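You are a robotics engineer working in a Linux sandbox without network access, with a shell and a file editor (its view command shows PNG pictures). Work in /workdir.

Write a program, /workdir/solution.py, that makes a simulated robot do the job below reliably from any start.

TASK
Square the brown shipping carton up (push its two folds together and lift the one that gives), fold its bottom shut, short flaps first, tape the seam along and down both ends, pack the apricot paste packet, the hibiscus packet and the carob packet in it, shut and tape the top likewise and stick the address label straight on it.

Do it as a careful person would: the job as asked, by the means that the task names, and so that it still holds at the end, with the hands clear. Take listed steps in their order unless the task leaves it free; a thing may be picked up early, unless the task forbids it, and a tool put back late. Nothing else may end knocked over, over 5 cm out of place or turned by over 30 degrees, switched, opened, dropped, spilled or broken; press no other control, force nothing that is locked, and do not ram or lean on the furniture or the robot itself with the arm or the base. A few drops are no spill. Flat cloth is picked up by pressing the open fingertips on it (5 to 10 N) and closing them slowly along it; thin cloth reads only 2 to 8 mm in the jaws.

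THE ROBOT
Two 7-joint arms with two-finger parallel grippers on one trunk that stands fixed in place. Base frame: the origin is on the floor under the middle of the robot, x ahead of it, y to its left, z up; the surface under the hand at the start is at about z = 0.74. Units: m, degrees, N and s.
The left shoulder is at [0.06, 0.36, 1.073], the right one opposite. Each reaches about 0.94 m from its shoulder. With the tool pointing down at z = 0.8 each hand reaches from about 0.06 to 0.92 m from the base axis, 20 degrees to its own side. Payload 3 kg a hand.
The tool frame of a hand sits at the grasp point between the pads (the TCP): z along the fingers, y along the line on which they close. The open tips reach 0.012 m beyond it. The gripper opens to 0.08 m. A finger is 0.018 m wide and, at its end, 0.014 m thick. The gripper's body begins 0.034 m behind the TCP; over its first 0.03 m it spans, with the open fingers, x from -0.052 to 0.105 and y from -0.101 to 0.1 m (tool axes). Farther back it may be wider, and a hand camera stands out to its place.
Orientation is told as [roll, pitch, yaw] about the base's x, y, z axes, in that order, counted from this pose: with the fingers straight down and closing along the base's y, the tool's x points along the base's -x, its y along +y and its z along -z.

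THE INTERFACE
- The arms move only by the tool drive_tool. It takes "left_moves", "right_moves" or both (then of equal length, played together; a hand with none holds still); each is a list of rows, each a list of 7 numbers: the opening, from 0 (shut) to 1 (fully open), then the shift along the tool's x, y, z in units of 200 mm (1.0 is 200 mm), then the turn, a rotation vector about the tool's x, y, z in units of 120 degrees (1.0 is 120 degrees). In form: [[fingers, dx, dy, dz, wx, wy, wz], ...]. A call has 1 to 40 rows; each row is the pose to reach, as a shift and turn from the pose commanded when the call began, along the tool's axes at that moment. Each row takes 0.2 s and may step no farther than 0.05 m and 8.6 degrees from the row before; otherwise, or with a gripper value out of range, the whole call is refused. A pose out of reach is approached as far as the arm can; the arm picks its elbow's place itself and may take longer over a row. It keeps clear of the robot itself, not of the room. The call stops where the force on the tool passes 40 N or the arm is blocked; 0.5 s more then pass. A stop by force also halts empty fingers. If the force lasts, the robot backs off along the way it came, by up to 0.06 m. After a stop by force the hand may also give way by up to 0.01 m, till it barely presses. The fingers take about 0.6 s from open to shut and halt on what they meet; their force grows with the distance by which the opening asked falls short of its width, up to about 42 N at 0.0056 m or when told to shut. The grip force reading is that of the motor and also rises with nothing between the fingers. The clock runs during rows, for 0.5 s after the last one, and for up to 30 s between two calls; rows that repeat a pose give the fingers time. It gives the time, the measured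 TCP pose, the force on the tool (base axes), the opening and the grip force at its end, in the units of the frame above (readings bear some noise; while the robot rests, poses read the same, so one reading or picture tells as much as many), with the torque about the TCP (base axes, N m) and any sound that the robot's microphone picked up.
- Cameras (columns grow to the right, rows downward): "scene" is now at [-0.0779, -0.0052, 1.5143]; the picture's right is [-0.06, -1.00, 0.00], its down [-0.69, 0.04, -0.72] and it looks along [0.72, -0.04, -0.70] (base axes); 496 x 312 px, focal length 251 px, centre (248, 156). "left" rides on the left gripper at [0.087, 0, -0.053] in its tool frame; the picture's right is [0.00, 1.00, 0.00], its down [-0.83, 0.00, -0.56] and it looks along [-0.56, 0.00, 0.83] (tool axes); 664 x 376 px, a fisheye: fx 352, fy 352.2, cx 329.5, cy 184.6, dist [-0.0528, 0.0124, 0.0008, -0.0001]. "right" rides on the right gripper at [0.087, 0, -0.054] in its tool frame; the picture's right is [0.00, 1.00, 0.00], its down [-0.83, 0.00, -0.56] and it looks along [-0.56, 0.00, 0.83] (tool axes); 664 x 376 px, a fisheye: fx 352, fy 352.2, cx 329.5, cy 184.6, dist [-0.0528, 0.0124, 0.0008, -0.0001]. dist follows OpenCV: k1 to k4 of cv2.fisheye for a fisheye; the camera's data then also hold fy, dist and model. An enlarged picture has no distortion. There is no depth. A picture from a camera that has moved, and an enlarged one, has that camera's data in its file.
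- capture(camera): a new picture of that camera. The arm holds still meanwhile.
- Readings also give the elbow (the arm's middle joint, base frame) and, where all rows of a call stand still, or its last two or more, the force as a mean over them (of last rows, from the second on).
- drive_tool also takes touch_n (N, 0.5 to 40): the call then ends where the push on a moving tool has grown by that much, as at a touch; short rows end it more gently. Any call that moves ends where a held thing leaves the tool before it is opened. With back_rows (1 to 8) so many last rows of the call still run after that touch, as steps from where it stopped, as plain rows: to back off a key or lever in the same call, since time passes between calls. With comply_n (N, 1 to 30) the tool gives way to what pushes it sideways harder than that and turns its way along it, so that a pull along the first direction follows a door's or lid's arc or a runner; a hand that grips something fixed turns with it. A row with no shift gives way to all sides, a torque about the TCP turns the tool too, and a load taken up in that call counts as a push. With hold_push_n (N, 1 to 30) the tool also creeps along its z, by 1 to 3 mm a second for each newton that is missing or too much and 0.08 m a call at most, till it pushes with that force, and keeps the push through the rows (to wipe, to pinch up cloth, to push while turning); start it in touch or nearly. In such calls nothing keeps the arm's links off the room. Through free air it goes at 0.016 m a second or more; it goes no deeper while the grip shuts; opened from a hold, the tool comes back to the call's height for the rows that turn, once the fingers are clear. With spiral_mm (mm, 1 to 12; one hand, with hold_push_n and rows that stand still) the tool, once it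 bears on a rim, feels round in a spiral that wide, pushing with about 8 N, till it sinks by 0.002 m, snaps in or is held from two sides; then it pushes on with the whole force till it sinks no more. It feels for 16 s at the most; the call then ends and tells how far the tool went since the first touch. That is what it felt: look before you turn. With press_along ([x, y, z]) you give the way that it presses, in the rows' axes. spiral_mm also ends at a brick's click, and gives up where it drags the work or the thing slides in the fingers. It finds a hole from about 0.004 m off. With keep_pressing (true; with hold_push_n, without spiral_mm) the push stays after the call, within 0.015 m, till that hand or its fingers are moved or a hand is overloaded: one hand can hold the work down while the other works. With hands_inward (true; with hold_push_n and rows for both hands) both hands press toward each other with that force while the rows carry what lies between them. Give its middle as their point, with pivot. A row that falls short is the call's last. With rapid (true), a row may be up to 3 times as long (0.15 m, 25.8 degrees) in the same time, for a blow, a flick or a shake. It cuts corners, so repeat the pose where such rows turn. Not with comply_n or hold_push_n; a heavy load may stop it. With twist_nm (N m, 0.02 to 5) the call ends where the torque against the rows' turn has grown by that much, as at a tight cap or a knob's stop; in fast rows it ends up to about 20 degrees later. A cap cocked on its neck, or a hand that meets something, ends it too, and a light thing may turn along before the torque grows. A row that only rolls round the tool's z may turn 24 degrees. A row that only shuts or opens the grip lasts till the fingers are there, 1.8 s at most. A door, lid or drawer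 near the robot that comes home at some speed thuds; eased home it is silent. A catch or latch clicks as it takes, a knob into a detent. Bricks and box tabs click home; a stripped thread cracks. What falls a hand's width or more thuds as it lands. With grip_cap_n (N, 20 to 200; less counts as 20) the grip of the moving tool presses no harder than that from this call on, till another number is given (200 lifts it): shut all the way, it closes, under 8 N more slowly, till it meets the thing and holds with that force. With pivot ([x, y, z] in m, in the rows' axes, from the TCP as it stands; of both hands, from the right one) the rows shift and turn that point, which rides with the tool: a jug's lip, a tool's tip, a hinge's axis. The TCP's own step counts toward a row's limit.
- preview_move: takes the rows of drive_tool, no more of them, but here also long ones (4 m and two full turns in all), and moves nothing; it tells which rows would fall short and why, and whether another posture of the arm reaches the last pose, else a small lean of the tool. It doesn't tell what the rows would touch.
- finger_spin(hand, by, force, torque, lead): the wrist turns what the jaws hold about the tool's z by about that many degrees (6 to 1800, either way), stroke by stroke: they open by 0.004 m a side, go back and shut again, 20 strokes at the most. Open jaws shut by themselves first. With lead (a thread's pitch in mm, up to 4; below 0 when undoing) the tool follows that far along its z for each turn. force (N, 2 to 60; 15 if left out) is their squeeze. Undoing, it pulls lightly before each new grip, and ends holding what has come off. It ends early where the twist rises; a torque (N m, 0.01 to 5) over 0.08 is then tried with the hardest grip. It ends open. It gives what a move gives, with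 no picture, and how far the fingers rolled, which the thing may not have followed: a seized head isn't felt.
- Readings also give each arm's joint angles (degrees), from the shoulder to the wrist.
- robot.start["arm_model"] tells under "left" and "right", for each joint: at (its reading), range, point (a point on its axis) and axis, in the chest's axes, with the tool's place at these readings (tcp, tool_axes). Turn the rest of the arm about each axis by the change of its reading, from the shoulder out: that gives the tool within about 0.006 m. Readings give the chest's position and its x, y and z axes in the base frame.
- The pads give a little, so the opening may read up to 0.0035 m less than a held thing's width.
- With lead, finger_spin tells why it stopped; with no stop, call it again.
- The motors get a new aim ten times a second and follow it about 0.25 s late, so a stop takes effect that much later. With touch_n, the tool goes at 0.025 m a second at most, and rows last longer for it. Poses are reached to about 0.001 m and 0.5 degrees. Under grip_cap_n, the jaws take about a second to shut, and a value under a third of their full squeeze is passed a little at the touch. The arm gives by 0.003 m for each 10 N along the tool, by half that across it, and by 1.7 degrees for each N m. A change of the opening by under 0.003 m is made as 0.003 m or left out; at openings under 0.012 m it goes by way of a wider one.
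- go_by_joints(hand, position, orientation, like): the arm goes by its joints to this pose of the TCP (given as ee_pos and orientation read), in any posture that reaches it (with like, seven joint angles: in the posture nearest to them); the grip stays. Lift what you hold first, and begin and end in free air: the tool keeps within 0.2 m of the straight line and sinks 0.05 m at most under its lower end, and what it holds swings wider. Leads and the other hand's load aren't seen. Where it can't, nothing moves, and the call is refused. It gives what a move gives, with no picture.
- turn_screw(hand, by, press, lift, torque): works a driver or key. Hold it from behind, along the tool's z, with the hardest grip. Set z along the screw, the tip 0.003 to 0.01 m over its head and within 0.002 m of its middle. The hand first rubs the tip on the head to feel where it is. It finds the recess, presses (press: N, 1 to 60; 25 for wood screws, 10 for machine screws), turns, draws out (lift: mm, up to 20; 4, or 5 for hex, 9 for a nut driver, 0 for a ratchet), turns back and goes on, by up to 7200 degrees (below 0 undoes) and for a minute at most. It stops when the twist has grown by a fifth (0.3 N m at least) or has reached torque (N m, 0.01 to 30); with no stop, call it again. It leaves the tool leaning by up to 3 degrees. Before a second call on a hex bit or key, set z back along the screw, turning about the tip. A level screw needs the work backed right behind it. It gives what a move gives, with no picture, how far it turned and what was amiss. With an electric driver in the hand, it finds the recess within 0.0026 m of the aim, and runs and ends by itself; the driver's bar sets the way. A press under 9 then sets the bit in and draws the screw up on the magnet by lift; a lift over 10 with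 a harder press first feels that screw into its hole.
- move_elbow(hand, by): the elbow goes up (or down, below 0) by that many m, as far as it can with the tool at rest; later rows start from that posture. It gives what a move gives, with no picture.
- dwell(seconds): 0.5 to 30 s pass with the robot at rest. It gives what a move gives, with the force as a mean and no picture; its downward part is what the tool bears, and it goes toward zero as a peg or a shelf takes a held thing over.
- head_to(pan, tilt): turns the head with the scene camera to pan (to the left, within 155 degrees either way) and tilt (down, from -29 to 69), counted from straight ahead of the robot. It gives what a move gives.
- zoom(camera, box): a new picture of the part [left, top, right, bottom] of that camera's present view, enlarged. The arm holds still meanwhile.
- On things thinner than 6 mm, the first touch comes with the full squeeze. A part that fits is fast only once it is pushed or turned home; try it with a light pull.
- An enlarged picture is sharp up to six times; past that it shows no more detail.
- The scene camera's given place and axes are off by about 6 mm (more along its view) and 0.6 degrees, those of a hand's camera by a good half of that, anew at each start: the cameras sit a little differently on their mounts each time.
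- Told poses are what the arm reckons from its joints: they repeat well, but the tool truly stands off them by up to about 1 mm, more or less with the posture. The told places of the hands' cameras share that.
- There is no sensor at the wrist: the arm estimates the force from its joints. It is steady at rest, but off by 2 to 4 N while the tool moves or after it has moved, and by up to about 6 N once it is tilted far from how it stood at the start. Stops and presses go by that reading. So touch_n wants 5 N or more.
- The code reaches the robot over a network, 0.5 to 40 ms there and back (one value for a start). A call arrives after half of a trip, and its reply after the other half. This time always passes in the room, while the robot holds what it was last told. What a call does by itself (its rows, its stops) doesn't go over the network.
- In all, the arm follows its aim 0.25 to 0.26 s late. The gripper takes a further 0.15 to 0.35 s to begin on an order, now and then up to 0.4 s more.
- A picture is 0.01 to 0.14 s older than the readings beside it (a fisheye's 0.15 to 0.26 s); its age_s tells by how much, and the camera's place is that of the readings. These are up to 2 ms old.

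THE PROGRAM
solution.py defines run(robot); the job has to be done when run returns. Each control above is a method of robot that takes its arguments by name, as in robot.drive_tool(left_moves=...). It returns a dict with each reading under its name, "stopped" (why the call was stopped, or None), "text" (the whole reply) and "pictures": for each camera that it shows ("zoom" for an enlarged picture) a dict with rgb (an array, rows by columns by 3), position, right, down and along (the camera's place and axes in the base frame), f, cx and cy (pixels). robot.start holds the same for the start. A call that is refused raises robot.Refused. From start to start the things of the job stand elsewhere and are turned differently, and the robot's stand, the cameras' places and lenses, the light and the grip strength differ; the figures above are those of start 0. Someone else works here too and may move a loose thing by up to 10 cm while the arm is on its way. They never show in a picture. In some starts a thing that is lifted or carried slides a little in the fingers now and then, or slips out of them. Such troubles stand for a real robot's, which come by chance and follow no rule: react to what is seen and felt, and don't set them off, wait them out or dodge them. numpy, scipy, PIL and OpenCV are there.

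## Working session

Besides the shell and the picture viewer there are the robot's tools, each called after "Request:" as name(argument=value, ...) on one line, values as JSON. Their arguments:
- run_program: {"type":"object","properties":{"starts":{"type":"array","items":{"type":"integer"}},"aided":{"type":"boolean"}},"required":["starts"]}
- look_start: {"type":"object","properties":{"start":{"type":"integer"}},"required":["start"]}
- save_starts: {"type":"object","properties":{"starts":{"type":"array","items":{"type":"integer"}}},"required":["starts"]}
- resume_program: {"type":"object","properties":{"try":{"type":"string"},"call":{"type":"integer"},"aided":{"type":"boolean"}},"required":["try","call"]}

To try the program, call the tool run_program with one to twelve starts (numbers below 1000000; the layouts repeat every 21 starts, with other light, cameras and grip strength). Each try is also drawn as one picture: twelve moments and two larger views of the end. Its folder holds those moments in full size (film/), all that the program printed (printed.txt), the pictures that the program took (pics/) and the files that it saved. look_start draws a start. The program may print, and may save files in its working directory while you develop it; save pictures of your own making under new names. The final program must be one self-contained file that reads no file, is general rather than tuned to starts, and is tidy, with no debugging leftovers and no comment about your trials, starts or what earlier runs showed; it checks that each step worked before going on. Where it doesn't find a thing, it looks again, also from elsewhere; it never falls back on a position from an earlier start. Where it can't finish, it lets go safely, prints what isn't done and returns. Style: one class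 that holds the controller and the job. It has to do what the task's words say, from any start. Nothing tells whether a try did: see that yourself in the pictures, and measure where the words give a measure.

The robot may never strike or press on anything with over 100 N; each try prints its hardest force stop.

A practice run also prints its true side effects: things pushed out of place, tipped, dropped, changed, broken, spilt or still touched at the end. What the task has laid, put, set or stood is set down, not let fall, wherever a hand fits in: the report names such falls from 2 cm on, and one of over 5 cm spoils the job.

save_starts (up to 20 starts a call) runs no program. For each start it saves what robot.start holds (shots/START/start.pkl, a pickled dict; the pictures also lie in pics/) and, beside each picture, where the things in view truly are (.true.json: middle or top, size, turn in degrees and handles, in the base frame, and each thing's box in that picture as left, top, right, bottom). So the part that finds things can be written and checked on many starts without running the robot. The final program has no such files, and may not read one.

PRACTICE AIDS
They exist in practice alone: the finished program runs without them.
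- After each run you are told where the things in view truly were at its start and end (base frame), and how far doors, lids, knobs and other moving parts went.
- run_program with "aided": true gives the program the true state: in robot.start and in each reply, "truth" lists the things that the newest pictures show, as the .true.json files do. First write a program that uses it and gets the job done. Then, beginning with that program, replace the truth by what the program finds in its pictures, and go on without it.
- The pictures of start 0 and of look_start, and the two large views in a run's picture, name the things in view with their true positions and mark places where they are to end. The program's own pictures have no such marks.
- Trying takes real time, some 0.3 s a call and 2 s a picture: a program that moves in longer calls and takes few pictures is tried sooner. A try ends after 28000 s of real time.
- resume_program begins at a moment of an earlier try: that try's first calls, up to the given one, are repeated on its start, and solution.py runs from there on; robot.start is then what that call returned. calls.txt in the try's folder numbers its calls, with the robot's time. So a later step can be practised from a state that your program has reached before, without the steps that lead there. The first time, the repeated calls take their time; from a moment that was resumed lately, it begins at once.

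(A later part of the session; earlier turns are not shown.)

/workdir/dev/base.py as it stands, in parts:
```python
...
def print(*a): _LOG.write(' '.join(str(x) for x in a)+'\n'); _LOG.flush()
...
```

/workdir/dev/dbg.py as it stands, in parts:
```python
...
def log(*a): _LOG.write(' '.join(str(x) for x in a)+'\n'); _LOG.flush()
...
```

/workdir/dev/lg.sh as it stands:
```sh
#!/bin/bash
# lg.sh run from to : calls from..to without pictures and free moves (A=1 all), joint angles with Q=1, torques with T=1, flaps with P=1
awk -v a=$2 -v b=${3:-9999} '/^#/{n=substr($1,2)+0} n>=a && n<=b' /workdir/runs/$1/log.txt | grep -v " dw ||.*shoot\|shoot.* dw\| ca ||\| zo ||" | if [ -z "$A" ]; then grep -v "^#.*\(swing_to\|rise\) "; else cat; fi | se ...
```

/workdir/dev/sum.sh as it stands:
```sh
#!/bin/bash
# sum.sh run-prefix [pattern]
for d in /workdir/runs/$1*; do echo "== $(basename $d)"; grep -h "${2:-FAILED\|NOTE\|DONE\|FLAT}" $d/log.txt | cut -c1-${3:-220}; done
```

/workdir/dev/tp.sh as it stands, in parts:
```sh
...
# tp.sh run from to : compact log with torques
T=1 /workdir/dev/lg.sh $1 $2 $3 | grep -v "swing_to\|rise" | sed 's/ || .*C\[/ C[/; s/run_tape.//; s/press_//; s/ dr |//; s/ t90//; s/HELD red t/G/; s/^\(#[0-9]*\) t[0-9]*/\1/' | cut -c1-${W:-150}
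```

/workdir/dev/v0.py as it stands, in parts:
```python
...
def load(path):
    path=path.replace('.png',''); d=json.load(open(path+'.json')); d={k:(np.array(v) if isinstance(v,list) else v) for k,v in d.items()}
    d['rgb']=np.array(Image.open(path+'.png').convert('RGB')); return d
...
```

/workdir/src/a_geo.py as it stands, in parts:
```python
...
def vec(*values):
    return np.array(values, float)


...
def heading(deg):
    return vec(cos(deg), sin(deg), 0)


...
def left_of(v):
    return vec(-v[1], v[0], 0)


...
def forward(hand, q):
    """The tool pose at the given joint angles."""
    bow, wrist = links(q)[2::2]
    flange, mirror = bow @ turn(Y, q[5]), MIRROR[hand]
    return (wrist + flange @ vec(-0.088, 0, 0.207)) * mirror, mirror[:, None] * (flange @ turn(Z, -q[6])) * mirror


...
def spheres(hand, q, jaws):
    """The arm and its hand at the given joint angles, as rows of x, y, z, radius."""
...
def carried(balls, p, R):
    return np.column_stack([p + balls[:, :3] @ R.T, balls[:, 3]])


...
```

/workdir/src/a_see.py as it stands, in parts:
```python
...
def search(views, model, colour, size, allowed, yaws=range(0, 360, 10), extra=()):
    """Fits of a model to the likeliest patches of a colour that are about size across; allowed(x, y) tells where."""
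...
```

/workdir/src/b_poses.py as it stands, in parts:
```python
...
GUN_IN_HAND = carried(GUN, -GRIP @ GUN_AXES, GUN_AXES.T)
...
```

```bash
cd /workdir && T=1 W=190 dev/lg.sh 065_start5 160 208 | sed 's/tape.run_tape.//; s/HELD red t/G/'; dev/sum.sh 065_start5 "FLAT\|PLAN"
```

```text
#161 tape.steady.approach R[474 -287 1123] F[0 2 0] T[-0.15 -0.09 -0.04] o80.1 || C[684 58 861] y-153 G[-38 17 4]g37
#164 tape.steady.approach R[804 -80 1010] F[-1 2 1] T[-0.22 -0.13 0.00] o80.1 || C[684 58 861] y-153 G[-38 17 4]g37
#165 tape.steady R[762 9 990] F[0 3 -1] T[-0.09 -0.05 0.08] o80.1 || C[684 58 861] y-153 G[-38 18 5]g37
#166 tape.steady R[762 11 934] F[-2 4 7] T[-0.16 -0.24 0.09] o66.5 || C[683 56 861] y-152 G[-38 18 4]g36
#167 tape.steady R[762 11 930] F[-1 4 9] T[-0.23 -0.23 0.16] o66.3 || C[683 56 861] y-152 G[-38 18 4]g37
#168 tape.steady R[762 11 928] F[-2 3 12] T[-0.21 -0.15 0.08] o66.5 || C[683 56 861] y-152 G[-38 18 4]g37
#169 tape.steady R[762 10 928] F[-3 3 16] T[-0.21 -0.03 0.10] o66.5 || C[684 56 861] y-152 G[-38 18 4]g37
   SEE <lambda> 0.83 [713 -12] [28] err [-4.8 -4.3 -0.1]
#171 L[492 -121 1024] F[-4 4 -1] T[1.17 -0.05 0.43] o21.9 || C[684 55 861] y-152 G[-36 17 12]g37
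   NOTE 171 ['the right forearm leant on something, up to 13 N']
#172 press_wall.roll L[505 -115 1024] F[-4 3 0] T[1.16 0.03 0.42] o21.9 || C[684 55 861] y-152 G[-36 18 11]g37
#173 press_wall.roll L[508 -113 1024] F[-5 4 1] T[1.35 0.10 0.37] o21.9 || C[684 55 861] y-152 G[-37 18 11]g37
#174 press_wall.roll L[510 -112 1024] F[-5 3 0] T[1.37 -0.02 0.54] o21.9 || C[684 55 861] y-152 G[-36 18 11]g37
#175 press_wall.roll L[513 -110 1024] F[-5 2 0] T[1.34 0.03 0.47] o21.9 || C[684 55 861] y-152 G[-37 18 11]g37
#176 press_wall.roll L[516 -109 1024] F[-4 2 -1] T[1.21 -0.13 0.50] o21.9 || C[684 55 861] y-152 G[-37 17 11]g37
#177 press_wall.roll L[517 -108 1024] F[-6 1 -0] T[0.98 0.24 0.38] o21.9 || C[684 55 861] y-152 G[-37 18 11]g37
#178 press_wall.roll L[519 -107 1024] F[-9 -0 -0] T[0.75 0.44 0.39] o21.9 || C[684 55 861] y-152 G[-36 18 11]g37
#179 press_wall.roll L[520 -107 1024] F[-10 -0 0] T[0.85 0.72 0.41] o21.9 || C[684 55 861] y-152 G[-37 18 11]g37
#180 press_wall.roll L[520 -107 1024] F[-10 -0 0] T[0.84 0.72 0.41] o21.9 || C[684 55 861] y-152 G[-37 18 11]g37
#181 press_wall.roll L[520 -107 1024] F[-10 -1 -1] T[0.76 0.77 0.39] o21.9 || C[684 55 861] y-152 G[-37 18 11]g37
#182 roll L[521 -107 1057] F[-8 1 -1] T[0.87 0.81 0.10] o21.9 || C[684 55 861] y-152 G[-36 18 11]g37
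#183 roll L[534 -98 1078] F[-3 2 -1] T[1.10 -0.09 0.34] o21.9 || C[684 55 861] y-152 G[-36 18 11]g37
#184 press_top.roll L[535 -98 1074] F[-3 4 -0] T[1.15 0.03 0.20] o21.9 || C[684 55 861] y-152 G[-37 18 11]g37
#185 press_top.roll L[534 -99 1073] F[-4 4 3] T[1.38 -0.28 0.35] o21.9 || C[684 55 861] y-152 G[-37 18 11]g37
#186 press_top.roll L[534 -99 1072] F[-4 3 6] T[1.32 -0.57 0.48] o21.9 || C[684 55 861] y-152 G[-37 18 11]g37
#187 roll L[556 -87 1072] F[-4 3 5] T[1.10 -0.80 0.17] o21.9 || C[684 55 861] y-152 G[-37 18 12]g37
FAILED 7 RuntimeError('the tape did not catch') | run_tape:1241 < tape:1182 < f:1429
#188 BACK.wait dw || C[684 55 861] y-152 G[-37 17 11]g37
#189 BACK R[762 10 940] F[-1 3 1] T[-0.19 -0.09 0.05] o66.5 || C[684 56 861] y-152 G[-37 17 11]g37
   NOTE 190 ['the right forearm leant on something, up to 18 N']
#191 BACK.put_back.approach L[540 -73 1191] F[-6 2 -16] T[1.53 0.33 -0.01] o21.9 || C[684 57 861] y-152 G[-39 18 5]g37
   NOTE 191 ['the right forearm leant on something, up to 18 N']
   NOTE 193 ['left hand out of reach: row 3 (row 3: the arm would meet the other arm; short by 0.005 m and 5.0 degrees)', 'the right forearm leant on something, up to 32 N', 'hardest press o
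   NOTE 195 ['left hand out of reach: row 1 (row 1: the arm would meet the other arm; short by 0.011 m and 7.0 degrees)', 'the right forearm leant on something, up to 32 N', 'hardest press o
   NOTE 196 ['the right forearm leant on something, up to 40 N', 'hardest press of base, trunk or arm so far: 36 N', 'stopped (left hand): the force on the tool passed its limit at 41 N']
BACKOFF FAILED RuntimeError('stopped (left hand): the force on the tool passed its limit at 41 N')
#197 BACK.wait dw || C[683 58 861] y-152 G[-39 18 7]g37
   NOTE 197 ['hardest press of base, trunk or arm so far: 36 N']
#198 BACK R[766 6 965] F[-1 2 -1] T[0.01 -0.19 0.02] o66.5 || C[683 58 861] y-151 G[-39 17 6]g38
   NOTE 198 ['hardest press of base, trunk or arm so far: 36 N']
#199 BACK.put_back.approach L[550 -69 1193] F[-2 2 -0] T[1.12 -0.12 0.28] o21.9 || C[683 58 861] y-151 G[-39 18 7]g37
   NOTE 199 ['hardest press of base, trunk or arm so far: 36 N']
   NOTE 201 ['left hand out of reach: row 5 (row 5: the arm would meet the other arm; short by 0.007 m and 5.0 degrees)', 'the right forearm leant on something, up to 27 N', 'hardest press o
   NOTE 203 ['left hand out of reach: row 1 (row 1: the arm would meet the other arm; short by 0.011 m and 6.0 degrees)', 'the right forearm leant on something, up to 27 N', 'hardest press o
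   NOTE 205 ['left hand out of reach: row 1 (row 1: the arm would meet the other arm; short by 0.016 m and 7.0 degrees)', 'the right forearm leant on something, up to 26 N', 'hardest press o
   NOTE 207 ['left hand out of reach: row 1 (row 1: the arm would meet the other arm; short by 0.018 m and 7.0 degrees)', 'the right forearm leant on something, up to 35 N', 'hardest press o
BACKOFF FAILED RuntimeError('stopped in row 2 (right hand): the arm was blocked')
STEP 7 tape the bottom at call 207 t=393
   NOTE 208 ['the right forearm leant on something, up to 5 N', 'hardest press of base, trunk or arm so far: 36 N']
== 065_start5
   FLAT [742 -98 276] skew [-17.9 0.3 10.6] 0.0 err [-3.4 -4.9 0.1]
   PLAN bench_cost [724 -17 92] [0.0 0.0 0.0 0.8 0.9]
   PLAN dock_cost [710 0 28] [2.8 1.0 0.7 0.6 0.8 0.8]
   PLAN squaring_cost [757 -25 -73] [0.9 0.1 0.2 1.0]
```

```bash
cd /workdir && cat > dev/t45.py <<'P'
import re,sys,pickle
for f in ('a_geo','a_see','b_poses'): exec(open('/workdir/src/%s.py'%f).read())
def nums(s): return vec(*map(float,s.split()))
for run in sys.argv[1:]:
    q={}; out=[]
    for l in open('/workdir/runs/%s/log.txt'%run):
        for h,m in (('left',re.search(r'\| L\[[^|]*q\[([^]]*)\]',l)),('right',re.search(r'\| R\[[^|]*q\[([^]]*)\]',l))):
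            if m: q[h]=nums(m.group(1))
        if l.startswith('#') and ('run_tape dr' in l or 'steady dr' in l and not out) and len(q)==2:
            L=spheres('left',q['left'],0); G=carried(GUN_IN_HAND,*forward('left',q['left'])); R=spheres('right',q['right'],1)
            def g(a,b):
                d=np.linalg.norm(a[:,None,:3]-b[:,:3],axis=2)-a[:,3:]-b[:,3]; i=np.unravel_index(d.argmin(),d.shape); return '%.0f(%d,%d)'%(1000*d.min(),*i)
            print(run,l.split()[0],'arm',g(L,R),'gun',g(G,R),'qR',q['right'].astype(int))
P
python3 dev/t45.py 065_start5 065_start7 065_start2 065_start16 | awk '!s[$1$4$6]++' | head -40; Q=1 A=1 dev/lg.sh 065_start5 156 171 | cut -c1-130
```

```text
065_start5 #165 arm 223(26,12) gun 195(4,14) qR [21 40  2 81 54 45 88]
065_start5 #166 arm 238(26,12) gun 207(4,14) qR [18 48  4 74 52 53 79]
065_start5 #168 arm 238(26,12) gun 209(4,14) qR [18 48  4 74 52 52 79]
065_start5 #171 arm 96(24,8) gun 39(0,8) qR [18 48  4 74 52 53 79]
065_start7 #162 arm 230(26,10) gun 192(4,14) qR [29 37 -3 87 60 40 89]
065_start7 #163 arm 248(26,12) gun 205(4,14) qR [25 44  0 81 59 46 80]
065_start7 #164 arm 248(26,12) gun 206(4,14) qR [25 44  0 81 59 46 79]
065_start7 #168 arm 102(14,9) gun 70(0,8) qR [25 44  0 81 59 46 79]
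065_start7 #194 arm 164(18,25) gun 100(7,25) qR [ 25  20   7 110   9  32 -29]
065_start7 #195 arm 181(25,25) gun 98(4,26) qR [ 24  26   8 111  10  25 -30]
065_start7 #196 arm 179(25,25) gun 95(4,26) qR [ 24  26   8 111  10  24 -30]
065_start7 #209 arm 137(18,25) gun 90(7,25) qR [ 24  26   8 111  10  24 -30]
065_start7 #210 arm 172(18,25) gun 123(7,25) qR [ 24  26   8 111  10  24 -30]
065_start7 #211 arm 219(18,19) gun 145(7,25) qR [ 24  26   8 111  10  24 -30]
065_start7 #214 arm 214(18,10) gun 144(7,25) qR [ 10  19   8 109  16  36 -47]
065_start7 #426 arm 254(26,10) gun 197(4,14) qR [26 43  1 86 72 36 76]
065_start7 #427 arm 272(26,12) gun 211(4,14) qR [23 52  2 79 68 45 69]
065_start7 #428 arm 273(26,12) gun 215(4,14) qR [23 52  2 78 68 44 69]
065_start7 #431 arm 106(14,9) gun 88(0,8) qR [23 52  2 78 68 44 69]
065_start7 #459 arm 151(18,20) gun 86(7,25) qR [31 34  2 94 -2 53 12]
065_start7 #460 arm 149(18,21) gun 90(6,25) qR [31 39  2 94 -2 47 12]
065_start7 #461 arm 152(18,21) gun 97(12,25) qR [31 39  2 95 -2 47 12]
065_start7 #474 arm 115(18,20) gun 75(7,25) qR [31 39  2 95 -2 47 12]
065_start7 #475 arm 146(18,20) gun 101(7,25) qR [31 39  2 95 -2 47 12]
065_start7 #476 arm 147(18,22) gun 112(7,20) qR [31 39  2 95 -2 47 12]
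065_start7 #479 arm 178(18,10) gun 119(7,18) qR [19 30  0 97  0 53 -2]
065_start2 #145 arm 243(26,10) gun 198(4,14) qR [31 37 -7 87 70 40 82]
065_start2 #146 arm 255(26,12) gun 201(4,14) qR [27 45 -4 80 69 50 74]
065_start2 #147 arm 255(26,12) gun 204(4,14) qR [27 45 -4 80 69 49 73]
065_start2 #148 arm 256(26,12) gun 209(4,14) qR [28 46 -6 80 70 50 73]
065_start2 #150 arm 100(14,9) gun 52(0,8) qR [28 46 -6 80 70 50 73]
065_start2 #177 arm 165(18,25) gun 104(7,14) qR [ 25  21   7 109   9  32 -28]
065_start2 #178 arm 189(25,25) gun 109(7,25) qR [ 24  26   7 111   9  25 -29]
065_start2 #179 arm 188(25,25) gun 107(4,26) qR [ 24  26   8 111  10  25 -30]
065_start2 #180 arm 186(25,25) gun 105(4,26) qR [ 24  26   8 111  10  24 -30]
065_start2 #193 arm 135(18,25) gun 92(7,25) qR [ 24  26   8 111  10  24 -30]
065_start2 #194 arm 159(18,25) gun 111(7,14) qR [ 24  26   8 111  10  24 -30]
065_start2 #195 arm 204(18,20) gun 134(7,25) qR [ 24  26   8 111  10  24 -30]
065_start2 #198 arm 223(18,10) gun 157(7,25) qR [  9  19   8 109  15  36 -47]
065_start16 #137 arm 250(14,14) gun 171(4,14) qR [  48   61    5   52  -43   22 -133]
#156 tape.rise L[891 306 1199] F[-3 -0 -4] o21.9 q[-14 34 27 70 -42 40 -55] || C[684 58 861] y-153 HELD red t[-38 17 4]g37
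#157 tape.swing_to go | L[767 177 1166] F[-4 -1 -3] o21.9 q[-2 17 18 93 -0 44 -35] || C[684 58 861] y-153 HELD red t[-38 17 5]g37
#158 tape.swing_to go | L[626 109 1163] F[-1 0 -2] o21.9 q[5 -2 13 116 42 48 -14] || C[684 58 861] y-153 HELD red t[-38 18 5]g37
#159 tape.swing_to go | L[504 82 1164] F[-3 0 -1] o21.9 q[20 -19 0 140 84 50 6] || C[684 58 861] y-153 HELD red t[-37 18 4]g37
#160 tape.swing_to go | L[416 100 1164] F[-3 3 -0] o21.9 q[32 -37 -9 163 125 53 27] || C[684 58 861] y-153 HELD red t[-38 18 4]g36
#161 tape.steady.approach R[474 -287 1123] F[0 2 0] o80.1 q[7 -24 2 136 1 68 9] || C[684 58 861] y-153 HELD red t[-38 17 4]g37
#162 tape.steady.approach.swing_to go | R[655 -176 1125] F[0 1 -0] o80.1 q[7 7 4 105 25 63 50] || C[684 58 861] y-153 HELD red t[-
#163 tape.steady.approach.swing_to go | R[804 -79 1054] F[-0 2 1] o80.1 q[15 39 -2 74 51 58 90] || C[684 58 861] y-153 HELD red t[
#164 tape.steady.approach R[804 -80 1010] F[-1 2 1] o80.1 q[14 41 -1 75 52 55 86] || C[684 58 861] y-153 HELD red t[-38 17 4]g37
#165 tape.steady R[762 9 990] F[0 3 -1] o80.1 q[21 40 2 81 54 45 88] || C[684 58 861] y-153 HELD red t[-38 18 5]g37
#166 tape.steady R[762 11 934] F[-2 4 7] o66.5 q[18 48 4 74 52 53 79] || C[683 56 861] y-152 HELD red t[-38 18 4]g36
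#167 tape.steady R[762 11 930] F[-1 4 9] o66.3 q[18 48 4 74 52 53 79] || C[683 56 861] y-152 HELD red t[-38 18 4]g37
#168 tape.steady R[762 11 928] F[-2 3 12] o66.5 q[18 48 4 74 52 52 79] || C[683 56 861] y-152 HELD red t[-38 18 4]g37
#169 tape.steady R[762 10 928] F[-3 3 16] o66.5 q[18 48 4 74 52 53 79] || C[684 56 861] y-152 HELD red t[-38 18 4]g37
   SEE <lambda> 0.83 [713 -12] [28] err [-4.8 -4.3 -0.1]
#171 tape.run_tape L[492 -121 1024] F[-4 4 -1] o21.9 q[39 13 4 132 156 62 -12] || C[684 55 861] y-152 HELD red t[-36 17 12]g37
   NOTE 171 ['the right forearm leant on something, up to 13 N']
```

```bash
cd /workdir && ls runs/065_start5/film runs/065_start5/pics | tr '\n' ' '; grep -n "^17[01]\|^18[89]" runs/065_start5/calls.txt
```

```text
runs/065_start5/film: 00_0s.png 01_21s.png 02_66s.png 03_95s.png 04_121s.png 05_145s.png 06_189s.png 07_225s.png 08_291s.png 09_362s.png 10_424s.png 11_520s.png  runs/065_start5/pics: 000_left.json 000_left.png 000_right.json 000_right.png 000_scene.json 000_scene.png 002_scene.json 002_scene.png 007_left.json 007_left.png 010_right.json 010_right.png 011_zoom.json 011_zoom.png 012_zoom.json 012_zoom.png 018_right.json 018_right.png 024_right.json 024_right.png 028_zoom.json 028_zoom.png 029_zoom.json 029_zoom.png 031_left.json 031_left.png 033_right.json 033_right.png 034_zoom.json 034_zoom.png 035_zoom.json 035_zoom.png 037_zoom.json 037_zoom.png 052_zoom.json 052_zoom.png 067_zoom.json 067_zoom.png 080_zoom.json 080_zoom.png 107_zoom.json 107_zoom.png 127_zoom.json 127_zoom.png 128_zoom.json 128_zoom.png 142_zoom.json 142_zoom.png 143_zoom.json 143_zoom.png 158_zoom.json 158_zoom.png 173_zoom.json 173_zoom.png 174_zoom.json 174_zoom.png 180_left.json 180_left.png 201_zoom.json 201_zoom.png 248_zoom.json 248_zoom.png 254_left.json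 254_left.png 259_left.json 259_left.png 261_right.json 261_right.png 262_zoom.json 262_zoom.png 265_left.json 265_left.png 270_right.json 270_right.png 275_left.json 275_left.png 281_right.json 281_right.png 302_zoom.json 302_zoom.png 308_left.json 308_left.png 313_left.json 313_left.png 315_right.json 315_right.png 316_zoom.json 316_zoom.png 319_left.json 319_left.png 324_right.json 324_right.png 329_left.json 329_left.png 335_right.json 335_right.png 170:170 350.8 s zoom
171:171 355.7 s drive_tool
188:188 378.4 s dwell
189:189 379.6 s drive_tool
```

```bash
cd /workdir && grep -n "FAILED\|STEP 1[0-4]\|NOTE" runs/065_start2/log.txt | grep -v "rip\|snap" | cut -c1-200; P=1 W=190 dev/lg.sh 065_start2 292 372 | sed 's/[bf]tf=-[45][0-9] //g; s/[lr]tf=-[45][0-9] //g' | grep -v "BACK\|approach L.*1123\]"
```

```text
319:STEP 10 open the short flaps at call 253 t=514
347:STEP 11 pack the apricot paste packet at call 277 t=565
361:   NOTE 288 ['stopped in row 7 (left hand): the held thing left the tool; the commanded pose is now the measured one']
362:FAILED 11 RuntimeError('stopped in row 7 (left hand): the held thing left the tool; the commanded pose is now the measured one') | move:608 < take:1117 < pack:1137 < f:1429
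371:STEP 11 pack the apricot paste packet at call 296 t=592
395:STEP 12 pack the hibiscus packet at call 317 t=622
421:STEP 13 pack the carob packet at call 340 t=658
444:   NOTE 360 ['stopped in row 10 (left hand): the force on the tool passed its limit at 48 N (the readings are from after the stop); the commanded pose is now the measured one']
445:FAILED 13 RuntimeError('stopped in row 10 (left hand): the force on the tool passed its limit at 48 N (the readings are from after the stop); the commanded pose is now the measured one') | move:60
462:STEP 13 pack the carob packet at call 376 t=718
463:STEP 14 fold the top's short flaps at call 376 t=718
483:   NOTE 393 ['stopped in row 25 (left hand): the force on the tool passed its limit at 45 N (the readings are from after the stop); the commanded pose is now the measured one']
484:FAILED 14 RuntimeError('stopped in row 25 (left hand): the force on the tool passed its limit at 45 N (the readings are from after the stop); the commanded pose is now the measured one') | move:60
494:STEP 14 fold the top's short flaps at call 402 t=770
496:FAILED 14 RuntimeError('the carton does not have the shape that it should') | see_carton:872 < see_carton:1406 < see_box:883 < bring:1029 < fold_short_flaps:1071 < f:1429
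500:STEP 14 fold the top's short flaps at call 406 t=775
502:FAILED 14 RuntimeError('the carton does not have the shape that it should') | see_carton:872 < see_carton:1406 < see_box:883 < bring:1029 < fold_short_flaps:1071 < f:1429
STEP 11 pack the apricot paste packet at call 296 t=592
   SEE model 0.75 [674 -24] [97 -54 -43] err [-2.8 -3.2 0.5]
#301 pack.take.reach_for.approach L[683 355 846] F[-1 2 1] o68.1 || C[748 -12 792] y-83
   SPOT apricot paste packet 0.79 [669 351 5] err [4 -2 1]
#304 pack.take L[682 353 801] F[-2 -0 -1] o68.1 || C[748 -12 792] y-83
#305 pack.take L[670 352 770] F[0 3 2] o67.3 || C[748 -12 792] y-83
#306 pack.take L[669 351 768] F[-2 -0 -1] o52.2 || C[748 -12 792] y-83 HELD apric[1 0 10]g16
#307 pack.take L[670 351 818] F[-0 2 -2] o52.2 || C[748 -12 792] y-83 HELD apric[1 0 10]g16
#309 pack.approach L[669 351 980] F[-2 1 -1] o52.2 || C[748 -12 792] y-83 HELD apric[1 0 10]g16
#312 pack.approach L[688 -79 980] F[-2 1 -4] o52.2 || C[748 -12 792] y-83 HELD apric[1 1 10]g16
#313 pack L[690 -78 880] F[-4 1 -3] o52.2 || C[748 -12 792] y-83 HELD apric[0 0 10]g17
#314 pack L[689 -78 800] F[-1 1 -4] o52.2 || C[747 -13 792] y-83 HELD apric[1 0 10]g16
#315 pack L[689 -78 800] F[0 2 -0] o61.1 || C[747 -13 792] y-83
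#316 pack L[689 -78 850] F[-0 0 -2] o61.1 || C[747 -13 792] y-83
#317 pack L[689 -78 1000] F[-2 1 -3] o61.1 || C[747 -13 792] y-83
STEP 12 pack the hibiscus packet at call 317 t=622
   SEE model 0.72 [674 -24] [97 -53 -47] err [-2.1 -2.4 0.1]
#325 pack.take.reach_for.approach L[686 273 856] F[-1 2 -0] o68.1 || C[747 -13 792] y-83
   SPOT hibiscus packet 0.41 [674 269 5] err [4 0 1]
#328 pack.take L[686 269 811] F[-2 0 0] o68.1 || C[747 -13 792] y-83
#329 pack.take L[674 269 778] F[-2 -1 -0] o68.1 || C[747 -13 792] y-83
#330 pack.take L[674 269 778] F[-2 -1 -0] o51.1 || C[747 -13 792] y-83 HELD hibis[-1 -0 15]g18
#331 pack.take L[674 269 828] F[-3 2 -4] o50.7 || C[747 -13 792] y-83 HELD hibis[-7 -0 29]g16
#333 pack.approach L[674 269 980] F[-4 0 -3] o50.7 || C[747 -13 792] y-83 HELD hibis[-8 0 29]g16
#335 pack.approach L[682 -29 994] F[-2 0 -2] o50.7 || C[747 -13 792] y-83 HELD hibis[-8 0 29]g16
#336 pack L[683 -30 894] F[2 -0 -2] o50.7 || C[747 -13 792] y-83 HELD hibis[-8 -0 29]g16
#337 pack L[682 -30 813] F[-1 0 -2] o50.7 || C[747 -13 792] y-83 HELD hibis[-8 -0 29]g16
#338 pack L[682 -30 813] F[-0 0 -2] o60.7 || C[747 -13 792] y-83
#339 pack L[683 -29 864] F[-2 0 -1] o60.7 || C[747 -13 792] y-83
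#340 pack L[683 -28 1013] F[-3 1 -0] o60.7 || C[747 -13 792] y-83
STEP 13 pack the carob packet at call 340 t=658
   SEE model 0.67 [674 -24] [97 -53 -46] err [-2.0 -2.3 0.1]
#348 pack.take.reach_for.approach L[693 192 852] F[-2 2 1] o67.3 || ltf=-74 C[747 -30 792] y-84
   SPOT carob packet 0.48 [681 185 3] err [5 -1 -2]
#351 pack.take L[693 187 808] F[-2 4 -1] o67.3 || ltf=-109 C[747 -37 792] y-84
#352 pack.take L[681 186 775] F[0 3 2] o67.7 || ltf=-142 C[747 -38 792] y-84
#353 pack.take L[681 186 775] F[-1 2 1] o50.3 || ltf=-142 C[747 -39 792] y-84 HELD carob[0 0 14]g16
#354 pack.take L[681 186 824] F[-2 1 -4] o50.3 || ltf=-81 C[747 -50 792] y-85 HELD carob[-1 0 14]g16
#356 pack.approach L[681 186 980] F[-2 1 -3] o50.3 || ltf=-80 C[747 -50 792] y-85 HELD carob[-0 -0 14]g17
#358 pack.approach L[675 34 988] F[-1 2 -1] o50.3 || ltf=-80 C[747 -50 792] y-85 HELD carob[-1 0 13]g16
#359 pack L[674 34 888] F[-1 0 -1] o50.3 || ltf=-80 C[747 -50 792] y-85 HELD carob[0 -0 14]g16
#360 pack L[676 33 836] F[-1 -1 8] o50.0 || ltf=-83 C[744 -27 792] y-86 HELD carob[1 -0 10]g16
   NOTE 360 ['stopped in row 10 (left hand): the force on the tool passed its limit at 48 N']
FAILED 13 RuntimeError('stopped in row 10 (left hand): the force on the tool passed its limit at 48 N') | move:608 < pack:1142 < f:1429
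```

```bash
cd /workdir && grep -n "FAILED\|STEP 17\|NOTE" runs/065_start16/log.txt runs/065_start7/log.txt | grep -v "rip\|snap" | cut -c1-220; n=$(grep -m1 "STEP 17" runs/065_start16/log.txt | sed 's/.*call \([0-9]*\).*/\1/'); A=1 Q=1 W=150 dev/lg.sh 065_start16 $n $((n+16))
```

```text
runs/065_start16/log.txt:105:   NOTE 70 ['the left wrist leant on something, up to 10 N']
runs/065_start16/log.txt:554:STEP 17 stick the label on at call 455 t=958
runs/065_start16/log.txt:567:   NOTE 466 ['right hand out of reach, approached as far as the arm can: row 19 (row 19: joint 2, 7 at its end (1 is at the shoulder); short by 0.016 m and 3.0 degrees)']
runs/065_start16/log.txt:568:FAILED 17 RuntimeError('the right hand fell short of its goal') | move:608 < stick_label:1277 < f:1429
runs/065_start16/log.txt:577:STEP 17 stick the label on at call 474 t=996
runs/065_start16/log.txt:620:FAILED 17 RuntimeError('not found: label') | survey:855 < reach_for:923 < stick_label:1271 < f:1429
runs/065_start16/log.txt:624:STEP 17 stick the label on at call 511 t=1050
runs/065_start16/log.txt:667:FAILED 17 RuntimeError('not found: label') | survey:855 < reach_for:923 < stick_label:1271 < f:1429
runs/065_start7/log.txt:600:STEP 17 stick the label on at call 494 t=967
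   SEE model 0.75 [593 353] [-1 93 93] err [2.3 0.1 0.1]
STEP 17 stick the label on at call 455 t=958
#456 stick_label.reach_for.approach R[382 -90 1123] F[1 -2 -0] o63.7 q[34 -24 5 136 2 68 -6] || C[592 425 792] y-1
#457 stick_label.reach_for.approach.swing_to go | R[564 34 1131] F[-1 -2 0] o63.7 q[33 4 -1 112 41 49 -1] || C[592 425 792] y-1
#458 stick_label.reach_for.approach.swing_to go | R[758 42 1070] F[-4 -1 0] o63.7 q[48 34 -24 88 82 32 3] || C[592 425 792] y-1
#459 stick_label.reach_for.approach R[758 40 898] F[-0 -1 -1] o63.7 q[42 48 -16 84 104 29 -20] || C[592 425 792] y-1
   SPOT label 0.72 [803 112 58] err [1 1 -0]
#462 stick_label R[758 38 835] F[-0 -1 -0] o63.7 q[40 55 -14 80 109 30 -27] || C[592 425 792] y-1
#463 stick_label R[779 73 834] F[-2 -3 -1] o63.7 q[40 62 -15 69 103 28 -18] || C[592 425 792] y-1
#464 stick_label R[780 74 837] F[0 -0 1] o0.5 q[40 61 -14 69 104 28 -19] || C[592 425 792] y-1
#465 stick_label R[789 90 964] F[-2 -2 -2] o0.3 q[45 52 -21 71 90 30 -1] || C[592 425 792] y-1
#466 stick_label R[605 280 966] F[-1 -1 -1] o0.3 q[100 99 -91 75 74 33 118] || C[592 425 792] y-1
   NOTE 466 ['right hand out of reach: row 19 (row 19: joint 2, 7 at its end (1 is at the shoulder); short by 0.016 m and 3.0 degrees)']
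FAILED 17 RuntimeError('the right hand fell short of its goal') | move:608 < stick_label:1277 < f:1429
#467 BACK.wait dw || C[592 425 792] y-1
#468 BACK R[604 281 985] F[-2 -2 -1] o0.3 q[100 94 -88 75 69 32 119] || C[592 425 792] y-1
#469 BACK R[605 281 985] F[-2 -1 -1] o47.6 q[100 94 -88 75 69 31 118] || C[592 425 792] y-1
#470 BACK R[580 276 1001] F[-1 -2 -2] o47.6 q[105 90 -86 82 66 30 118] || C[592 425 792] y-1
#471 BACK.park.rise R[580 276 1070] F[-2 -2 -3] o47.6 q[105 85 -89 81 62 34 116] || C[592 425 792] y-1
```

```bash
cd /workdir && A=1 Q=1 P=1 W=220 dev/lg.sh 065_start16 56 74 | grep -v "SEE\|swing"; dev/sum.sh 065_start16 "PLAN\|FLAT"; grep -h "NOTE" runs/06[1-5]*/log.txt | grep -v "rip\|snap\|hardest" | cut -c1-150 | head -20
```

```text
#57 square_up R[662 313 852] F[-1 -4 8] o55.9 q[46 82 7 30 -6 32 -2] || lw=135 rw=135 C[674 330 742] y-129 t0
#58 square_up.wait dw || lw=135 rw=135 C[675 330 742] y-130 t0
#59 square_up R[577 210 896] F[-1 -1 1] o55.9 q[45 43 3 86 -2 35 -2] || lw=91 rw=91 C[679 337 742] y-129 t0
#60 square_up.withdraw R[563 196 925] F[-2 -1 0] o55.9 q[45 37 4 92 -2 35 -2] || lw=91 rw=91 C[679 337 742] y-129 t0
#61 square_up.see_tube.park.rise R[563 195 1071] F[0 -1 -1] o55.9 q[44 28 5 84 -2 52 -2] || lw=91 rw=91 C[679 337 742] y-129 t0
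STEP 4 stand it on its top at call 64 t=152
#65 stand_up.tumble.approach L[404 601 1123] F[-1 -1 -1] o47.6 q[-26 -25 -8 136 -4 69 12] | R[382 -90 1122] F[0 -0 2] o48.1 q[35 -24 5 136 2 68 -6] ||  C[679 337 742] y-129 t0
#70 stand_up.tumble.approach L[772 441 830] F[2 2 -0] o47.6 q[-25 84 15 28 40 103 -178] | R[592 231 830] F[-1 -2 -2] o48.1 q[98 87 -62 90 24 -8 2] || lw=91 rw=91 C[679 337 742] y-129 t0
   NOTE 70 ['the left wrist leant on something, up to 10 N']
#71 stand_up.tumble L[761 434 832] F[13 14 -3] o47.6 q[-27 73 14 49 42 95 -184] | R[602 243 830] F[-12 -13 -2] o48.1 q[95 89 -63 85 24 -5 3] || C[682 342 742] y-128 t0
#72 stand_up.tumble L[601 481 877] F[1 11 -0] o47.6 q[-20 47 -6 83 34 104 -107] | R[597 234 876] F[2 -10 -1] o48.1 q[0 87 72 68 -16 48 -38] || C[509 361 875] y-92 t89
#73 stand_up.tumble L[602 481 862] F[-0 11 2] o47.6 q[-20 48 -6 82 34 104 -108] | R[598 234 863] F[1 -10 4] o48.1 q[2 86 68 67 -11 47 -41] || C[510 361 863] y-91
#74 stand_up.tumble L[603 500 862] F[3 2 -1] o47.6 q[-20 50 -8 79 34 106 -109] | R[594 213 861] F[1 -1 0] o48.1 q[-3 85 68 73 -11 45 -41] || C[509 360 861] y-92
== 065_start16
   FLAT [637 337 316] skew [-8.7 -2.7 -9.5] -1.3 err [0.1 -1.5 -0.1]
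   PLAN bench_cost [581 357 88] [1.2 0.1 0.1 0.4 0.5]
   PLAN dock_cost [572 352 1] [3.3 2.1 1.0 1.6 0.3 0.2]
   PLAN squaring_cost [662 318 -131] [1.3 7.6 1.1 2.3]
   NOTE 353 ['stopped in row 19 (right hand): the force on the tool passed its limit at 46 N (the readings are from after the stop); the commanded pos
   NOTE 369 ['stopped in row 19 (right hand): the force on the tool passed its limit at 49 N (the readings are from after the stop); the commanded pos
   NOTE 396 ['stopped in row 19 (right hand): the force on the tool passed its limit at 50 N (the readings are from after the stop); the commanded pos
   NOTE 359 ['stopped in row 9 (left hand): the held thing left the tool; the commanded pose is now the measured one']
   NOTE 353 ['right hand out of reach, approached as far as the arm can: row 4 (row 4: the arm is stretched; short by 0.011 m and 0.0 degrees)']
   NOTE 359 ['right hand out of reach, approached as far as the arm can: row 4 (row 4: the arm is stretched; short by 0.008 m and 0.0 degrees)']
   NOTE 369 ['right hand out of reach, approached as far as the arm can: row 4 (row 4: the arm is stretched; short by 0.011 m and 0.0 degrees)']
   NOTE 387 ['right hand out of reach, approached as far as the arm can: row 10 (row 10: the arm is stretched; short by 0.005 m and 2.0 degrees)']
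   NOTE 428 ['right hand out of reach, approached as far as the arm can: row 7 (row 7: the arm is stretched; short by 0.006 m and 0.0 degrees)']
   NOTE 70 ['the left wrist leant on something, up to 10 N']
   NOTE 466 ['right hand out of reach, approached as far as the arm can: row 19 (row 19: joint 2, 7 at its end (1 is at the shoulder); short by 0.016 
   NOTE 288 ['stopped in row 7 (left hand): the held thing left the tool; the commanded pose is now the measured one']
   NOTE 360 ['stopped in row 10 (left hand): the force on the tool passed its limit at 48 N (the readings are from after the stop); the commanded pose
   NOTE 393 ['stopped in row 25 (left hand): the force on the tool passed its limit at 45 N (the readings are from after the stop); the commanded pose
   NOTE 171 ['the right forearm leant on something, up to 13 N']
   NOTE 190 ['the right forearm leant on something, up to 18 N']
   NOTE 191 ['the right forearm leant on something, up to 18 N']
   NOTE 71 ['stopped in row 5 (right hand): the force on the tool passed its limit at 40 N (the readings are from after the stop); the commanded pose 
   NOTE 89 ['stopped in row 6 (right hand): the force on the tool passed its limit at 40 N (the readings are from after the stop); the commanded pose 
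   NOTE 107 ['stopped in row 6 (right hand): the force on the tool passed its limit at 40 N (the readings are from after the stop); the commanded pose
```

```bash
cd /workdir && cat > tmp/x.py <<'P'
import glob,json
for f in ('a_geo','a_see','b_poses'): exec(open('/workdir/src/%s.py'%f).read())
S=spheres('left',vec(-25,84,15,28,40,103,-178),0.6)
f=heading(45)
for k,s in enumerate(S[:24]): print(k,'depth %.3f side %.3f z %.3f r %.3f'%(s[:3]@f-0.55,s[:3]@left_of(f),s[2],s[3]))
seen=set()
for n in (16,37,4,25,1,22,0,2,5):
  for p in glob.glob('/workdir/shots/%d/**/*.true.json'%n,recursive=True):
    d=json.load(open(p)); d=d if isinstance(d,list) else d.get('things',d)
    for t in d:
        if not any(w in t['name'] for w in ('carton','packet','label','gun')) and (n,t['name']) not in seen:
            seen.add((n,t['name'])); ff=f if n%21 in (1,4,16) else X; c=vec(*t['centre']); print(n,t['name'],'along %.3f side %.3f'%(c@ff,c@left_of(ff)),t.get('size'),t.get('yaw'),t.get('tilt'),t.get('foot_top_z'))
P
python3 tmp/x.py | sed -n '8,70p'
```

```text
7 depth 0.120 side 0.054 z 1.038 r 0.060
8 depth 0.198 side 0.027 z 1.049 r 0.060
9 depth 0.397 side -0.077 z 0.963 r 0.052
10 depth 0.397 side -0.127 z 1.025 r 0.052
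11 depth 0.248 side -0.031 z 1.066 r 0.037
12 depth 0.302 side -0.071 z 1.058 r 0.037
13 depth 0.356 side -0.112 z 1.051 r 0.037
14 depth 0.347 side -0.154 z 0.801 r 0.030
15 depth 0.348 side -0.179 z 0.830 r 0.030
16 depth 0.349 side -0.204 z 0.859 r 0.030
17 depth 0.350 side -0.229 z 0.888 r 0.030
18 depth 0.351 side -0.254 z 0.917 r 0.030
19 depth 0.385 side -0.178 z 0.880 r 0.050
20 depth 0.420 side -0.153 z 0.900 r 0.050
21 depth 0.454 side -0.128 z 0.920 r 0.050
22 depth 0.488 side -0.103 z 0.940 r 0.050
23 depth 0.383 side -0.221 z 0.844 r 0.022
```

```bash
cd /workdir; ls; wc -l src/*.py dev/dbg.py; cat dev/mk.sh
```

```text
dev
old
pics
runs
shots
solution.py
src
start0
tmp
  172 src/a_geo.py
  212 src/a_see.py
  167 src/b_poses.py
  227 src/c_arms.py
  146 src/d_look.py
  422 src/e_steps.py
   91 dev/dbg.py
 1437 total
#!/bin/bash
# mk.sh first last tries [run folders to take the state from; RUN:STEP gives another first step]
cd /workdir; cat src/a_geo.py src/a_see.py src/b_poses.py src/c_arms.py src/d_look.py src/e_steps.py dev/dbg.py > solution.py
python3 - "$@" <<'P'
import sys,pickle,base64,zlib
first,last,tries=map(int,sys.argv[1:4]); s='\ndef run(robot):\n    j=Dev(robot); first=%d\n'%first
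if len(sys.argv)>4:
    ds=[]
    for r in sys.argv[4:]:
        r,k=(r.split(':')+[first])[:2]; r=r.replace('runs/','')
        d=pickle.load(open('runs/%s/state%02d.pkl'%(r,int(k)),'rb')); print(r,'resume at call',d['n']); ds.append({**d,'first':int(k),'head':{**d['head'],'rgb':0*d['head']['rgb']}})
    s+='    import base64,zlib; ds=pickle.loads(zlib.decompress(base64.b64decode(%r)))\n'%base64.b64encode(zlib.compress(pickle.dumps(ds)))
    s+='    d=min(ds,key=lambda d:sum(math.dist(d["aim"][h][0],j.aim[h][0]) for h in HANDS)+0.001*abs(d.get("time",j.state["time"])-j.state["time"])+(math.dist(d["C"],j.robot.T["C"]["centre"]) if "C" in d and "C" in j.robot.T else 0)); j.robot.n=d.pop("n"); first=d.pop("first"); j.__dict__.update(d)\n'
open('solution.py','a').write(s+'    j.drive(first,%d,%d)\n'%(last,tries))
P
python3 -m pyflakes solution.py 2>/dev/null; python3 -c "import ast;ast.parse(open('solution.py').read())"
```

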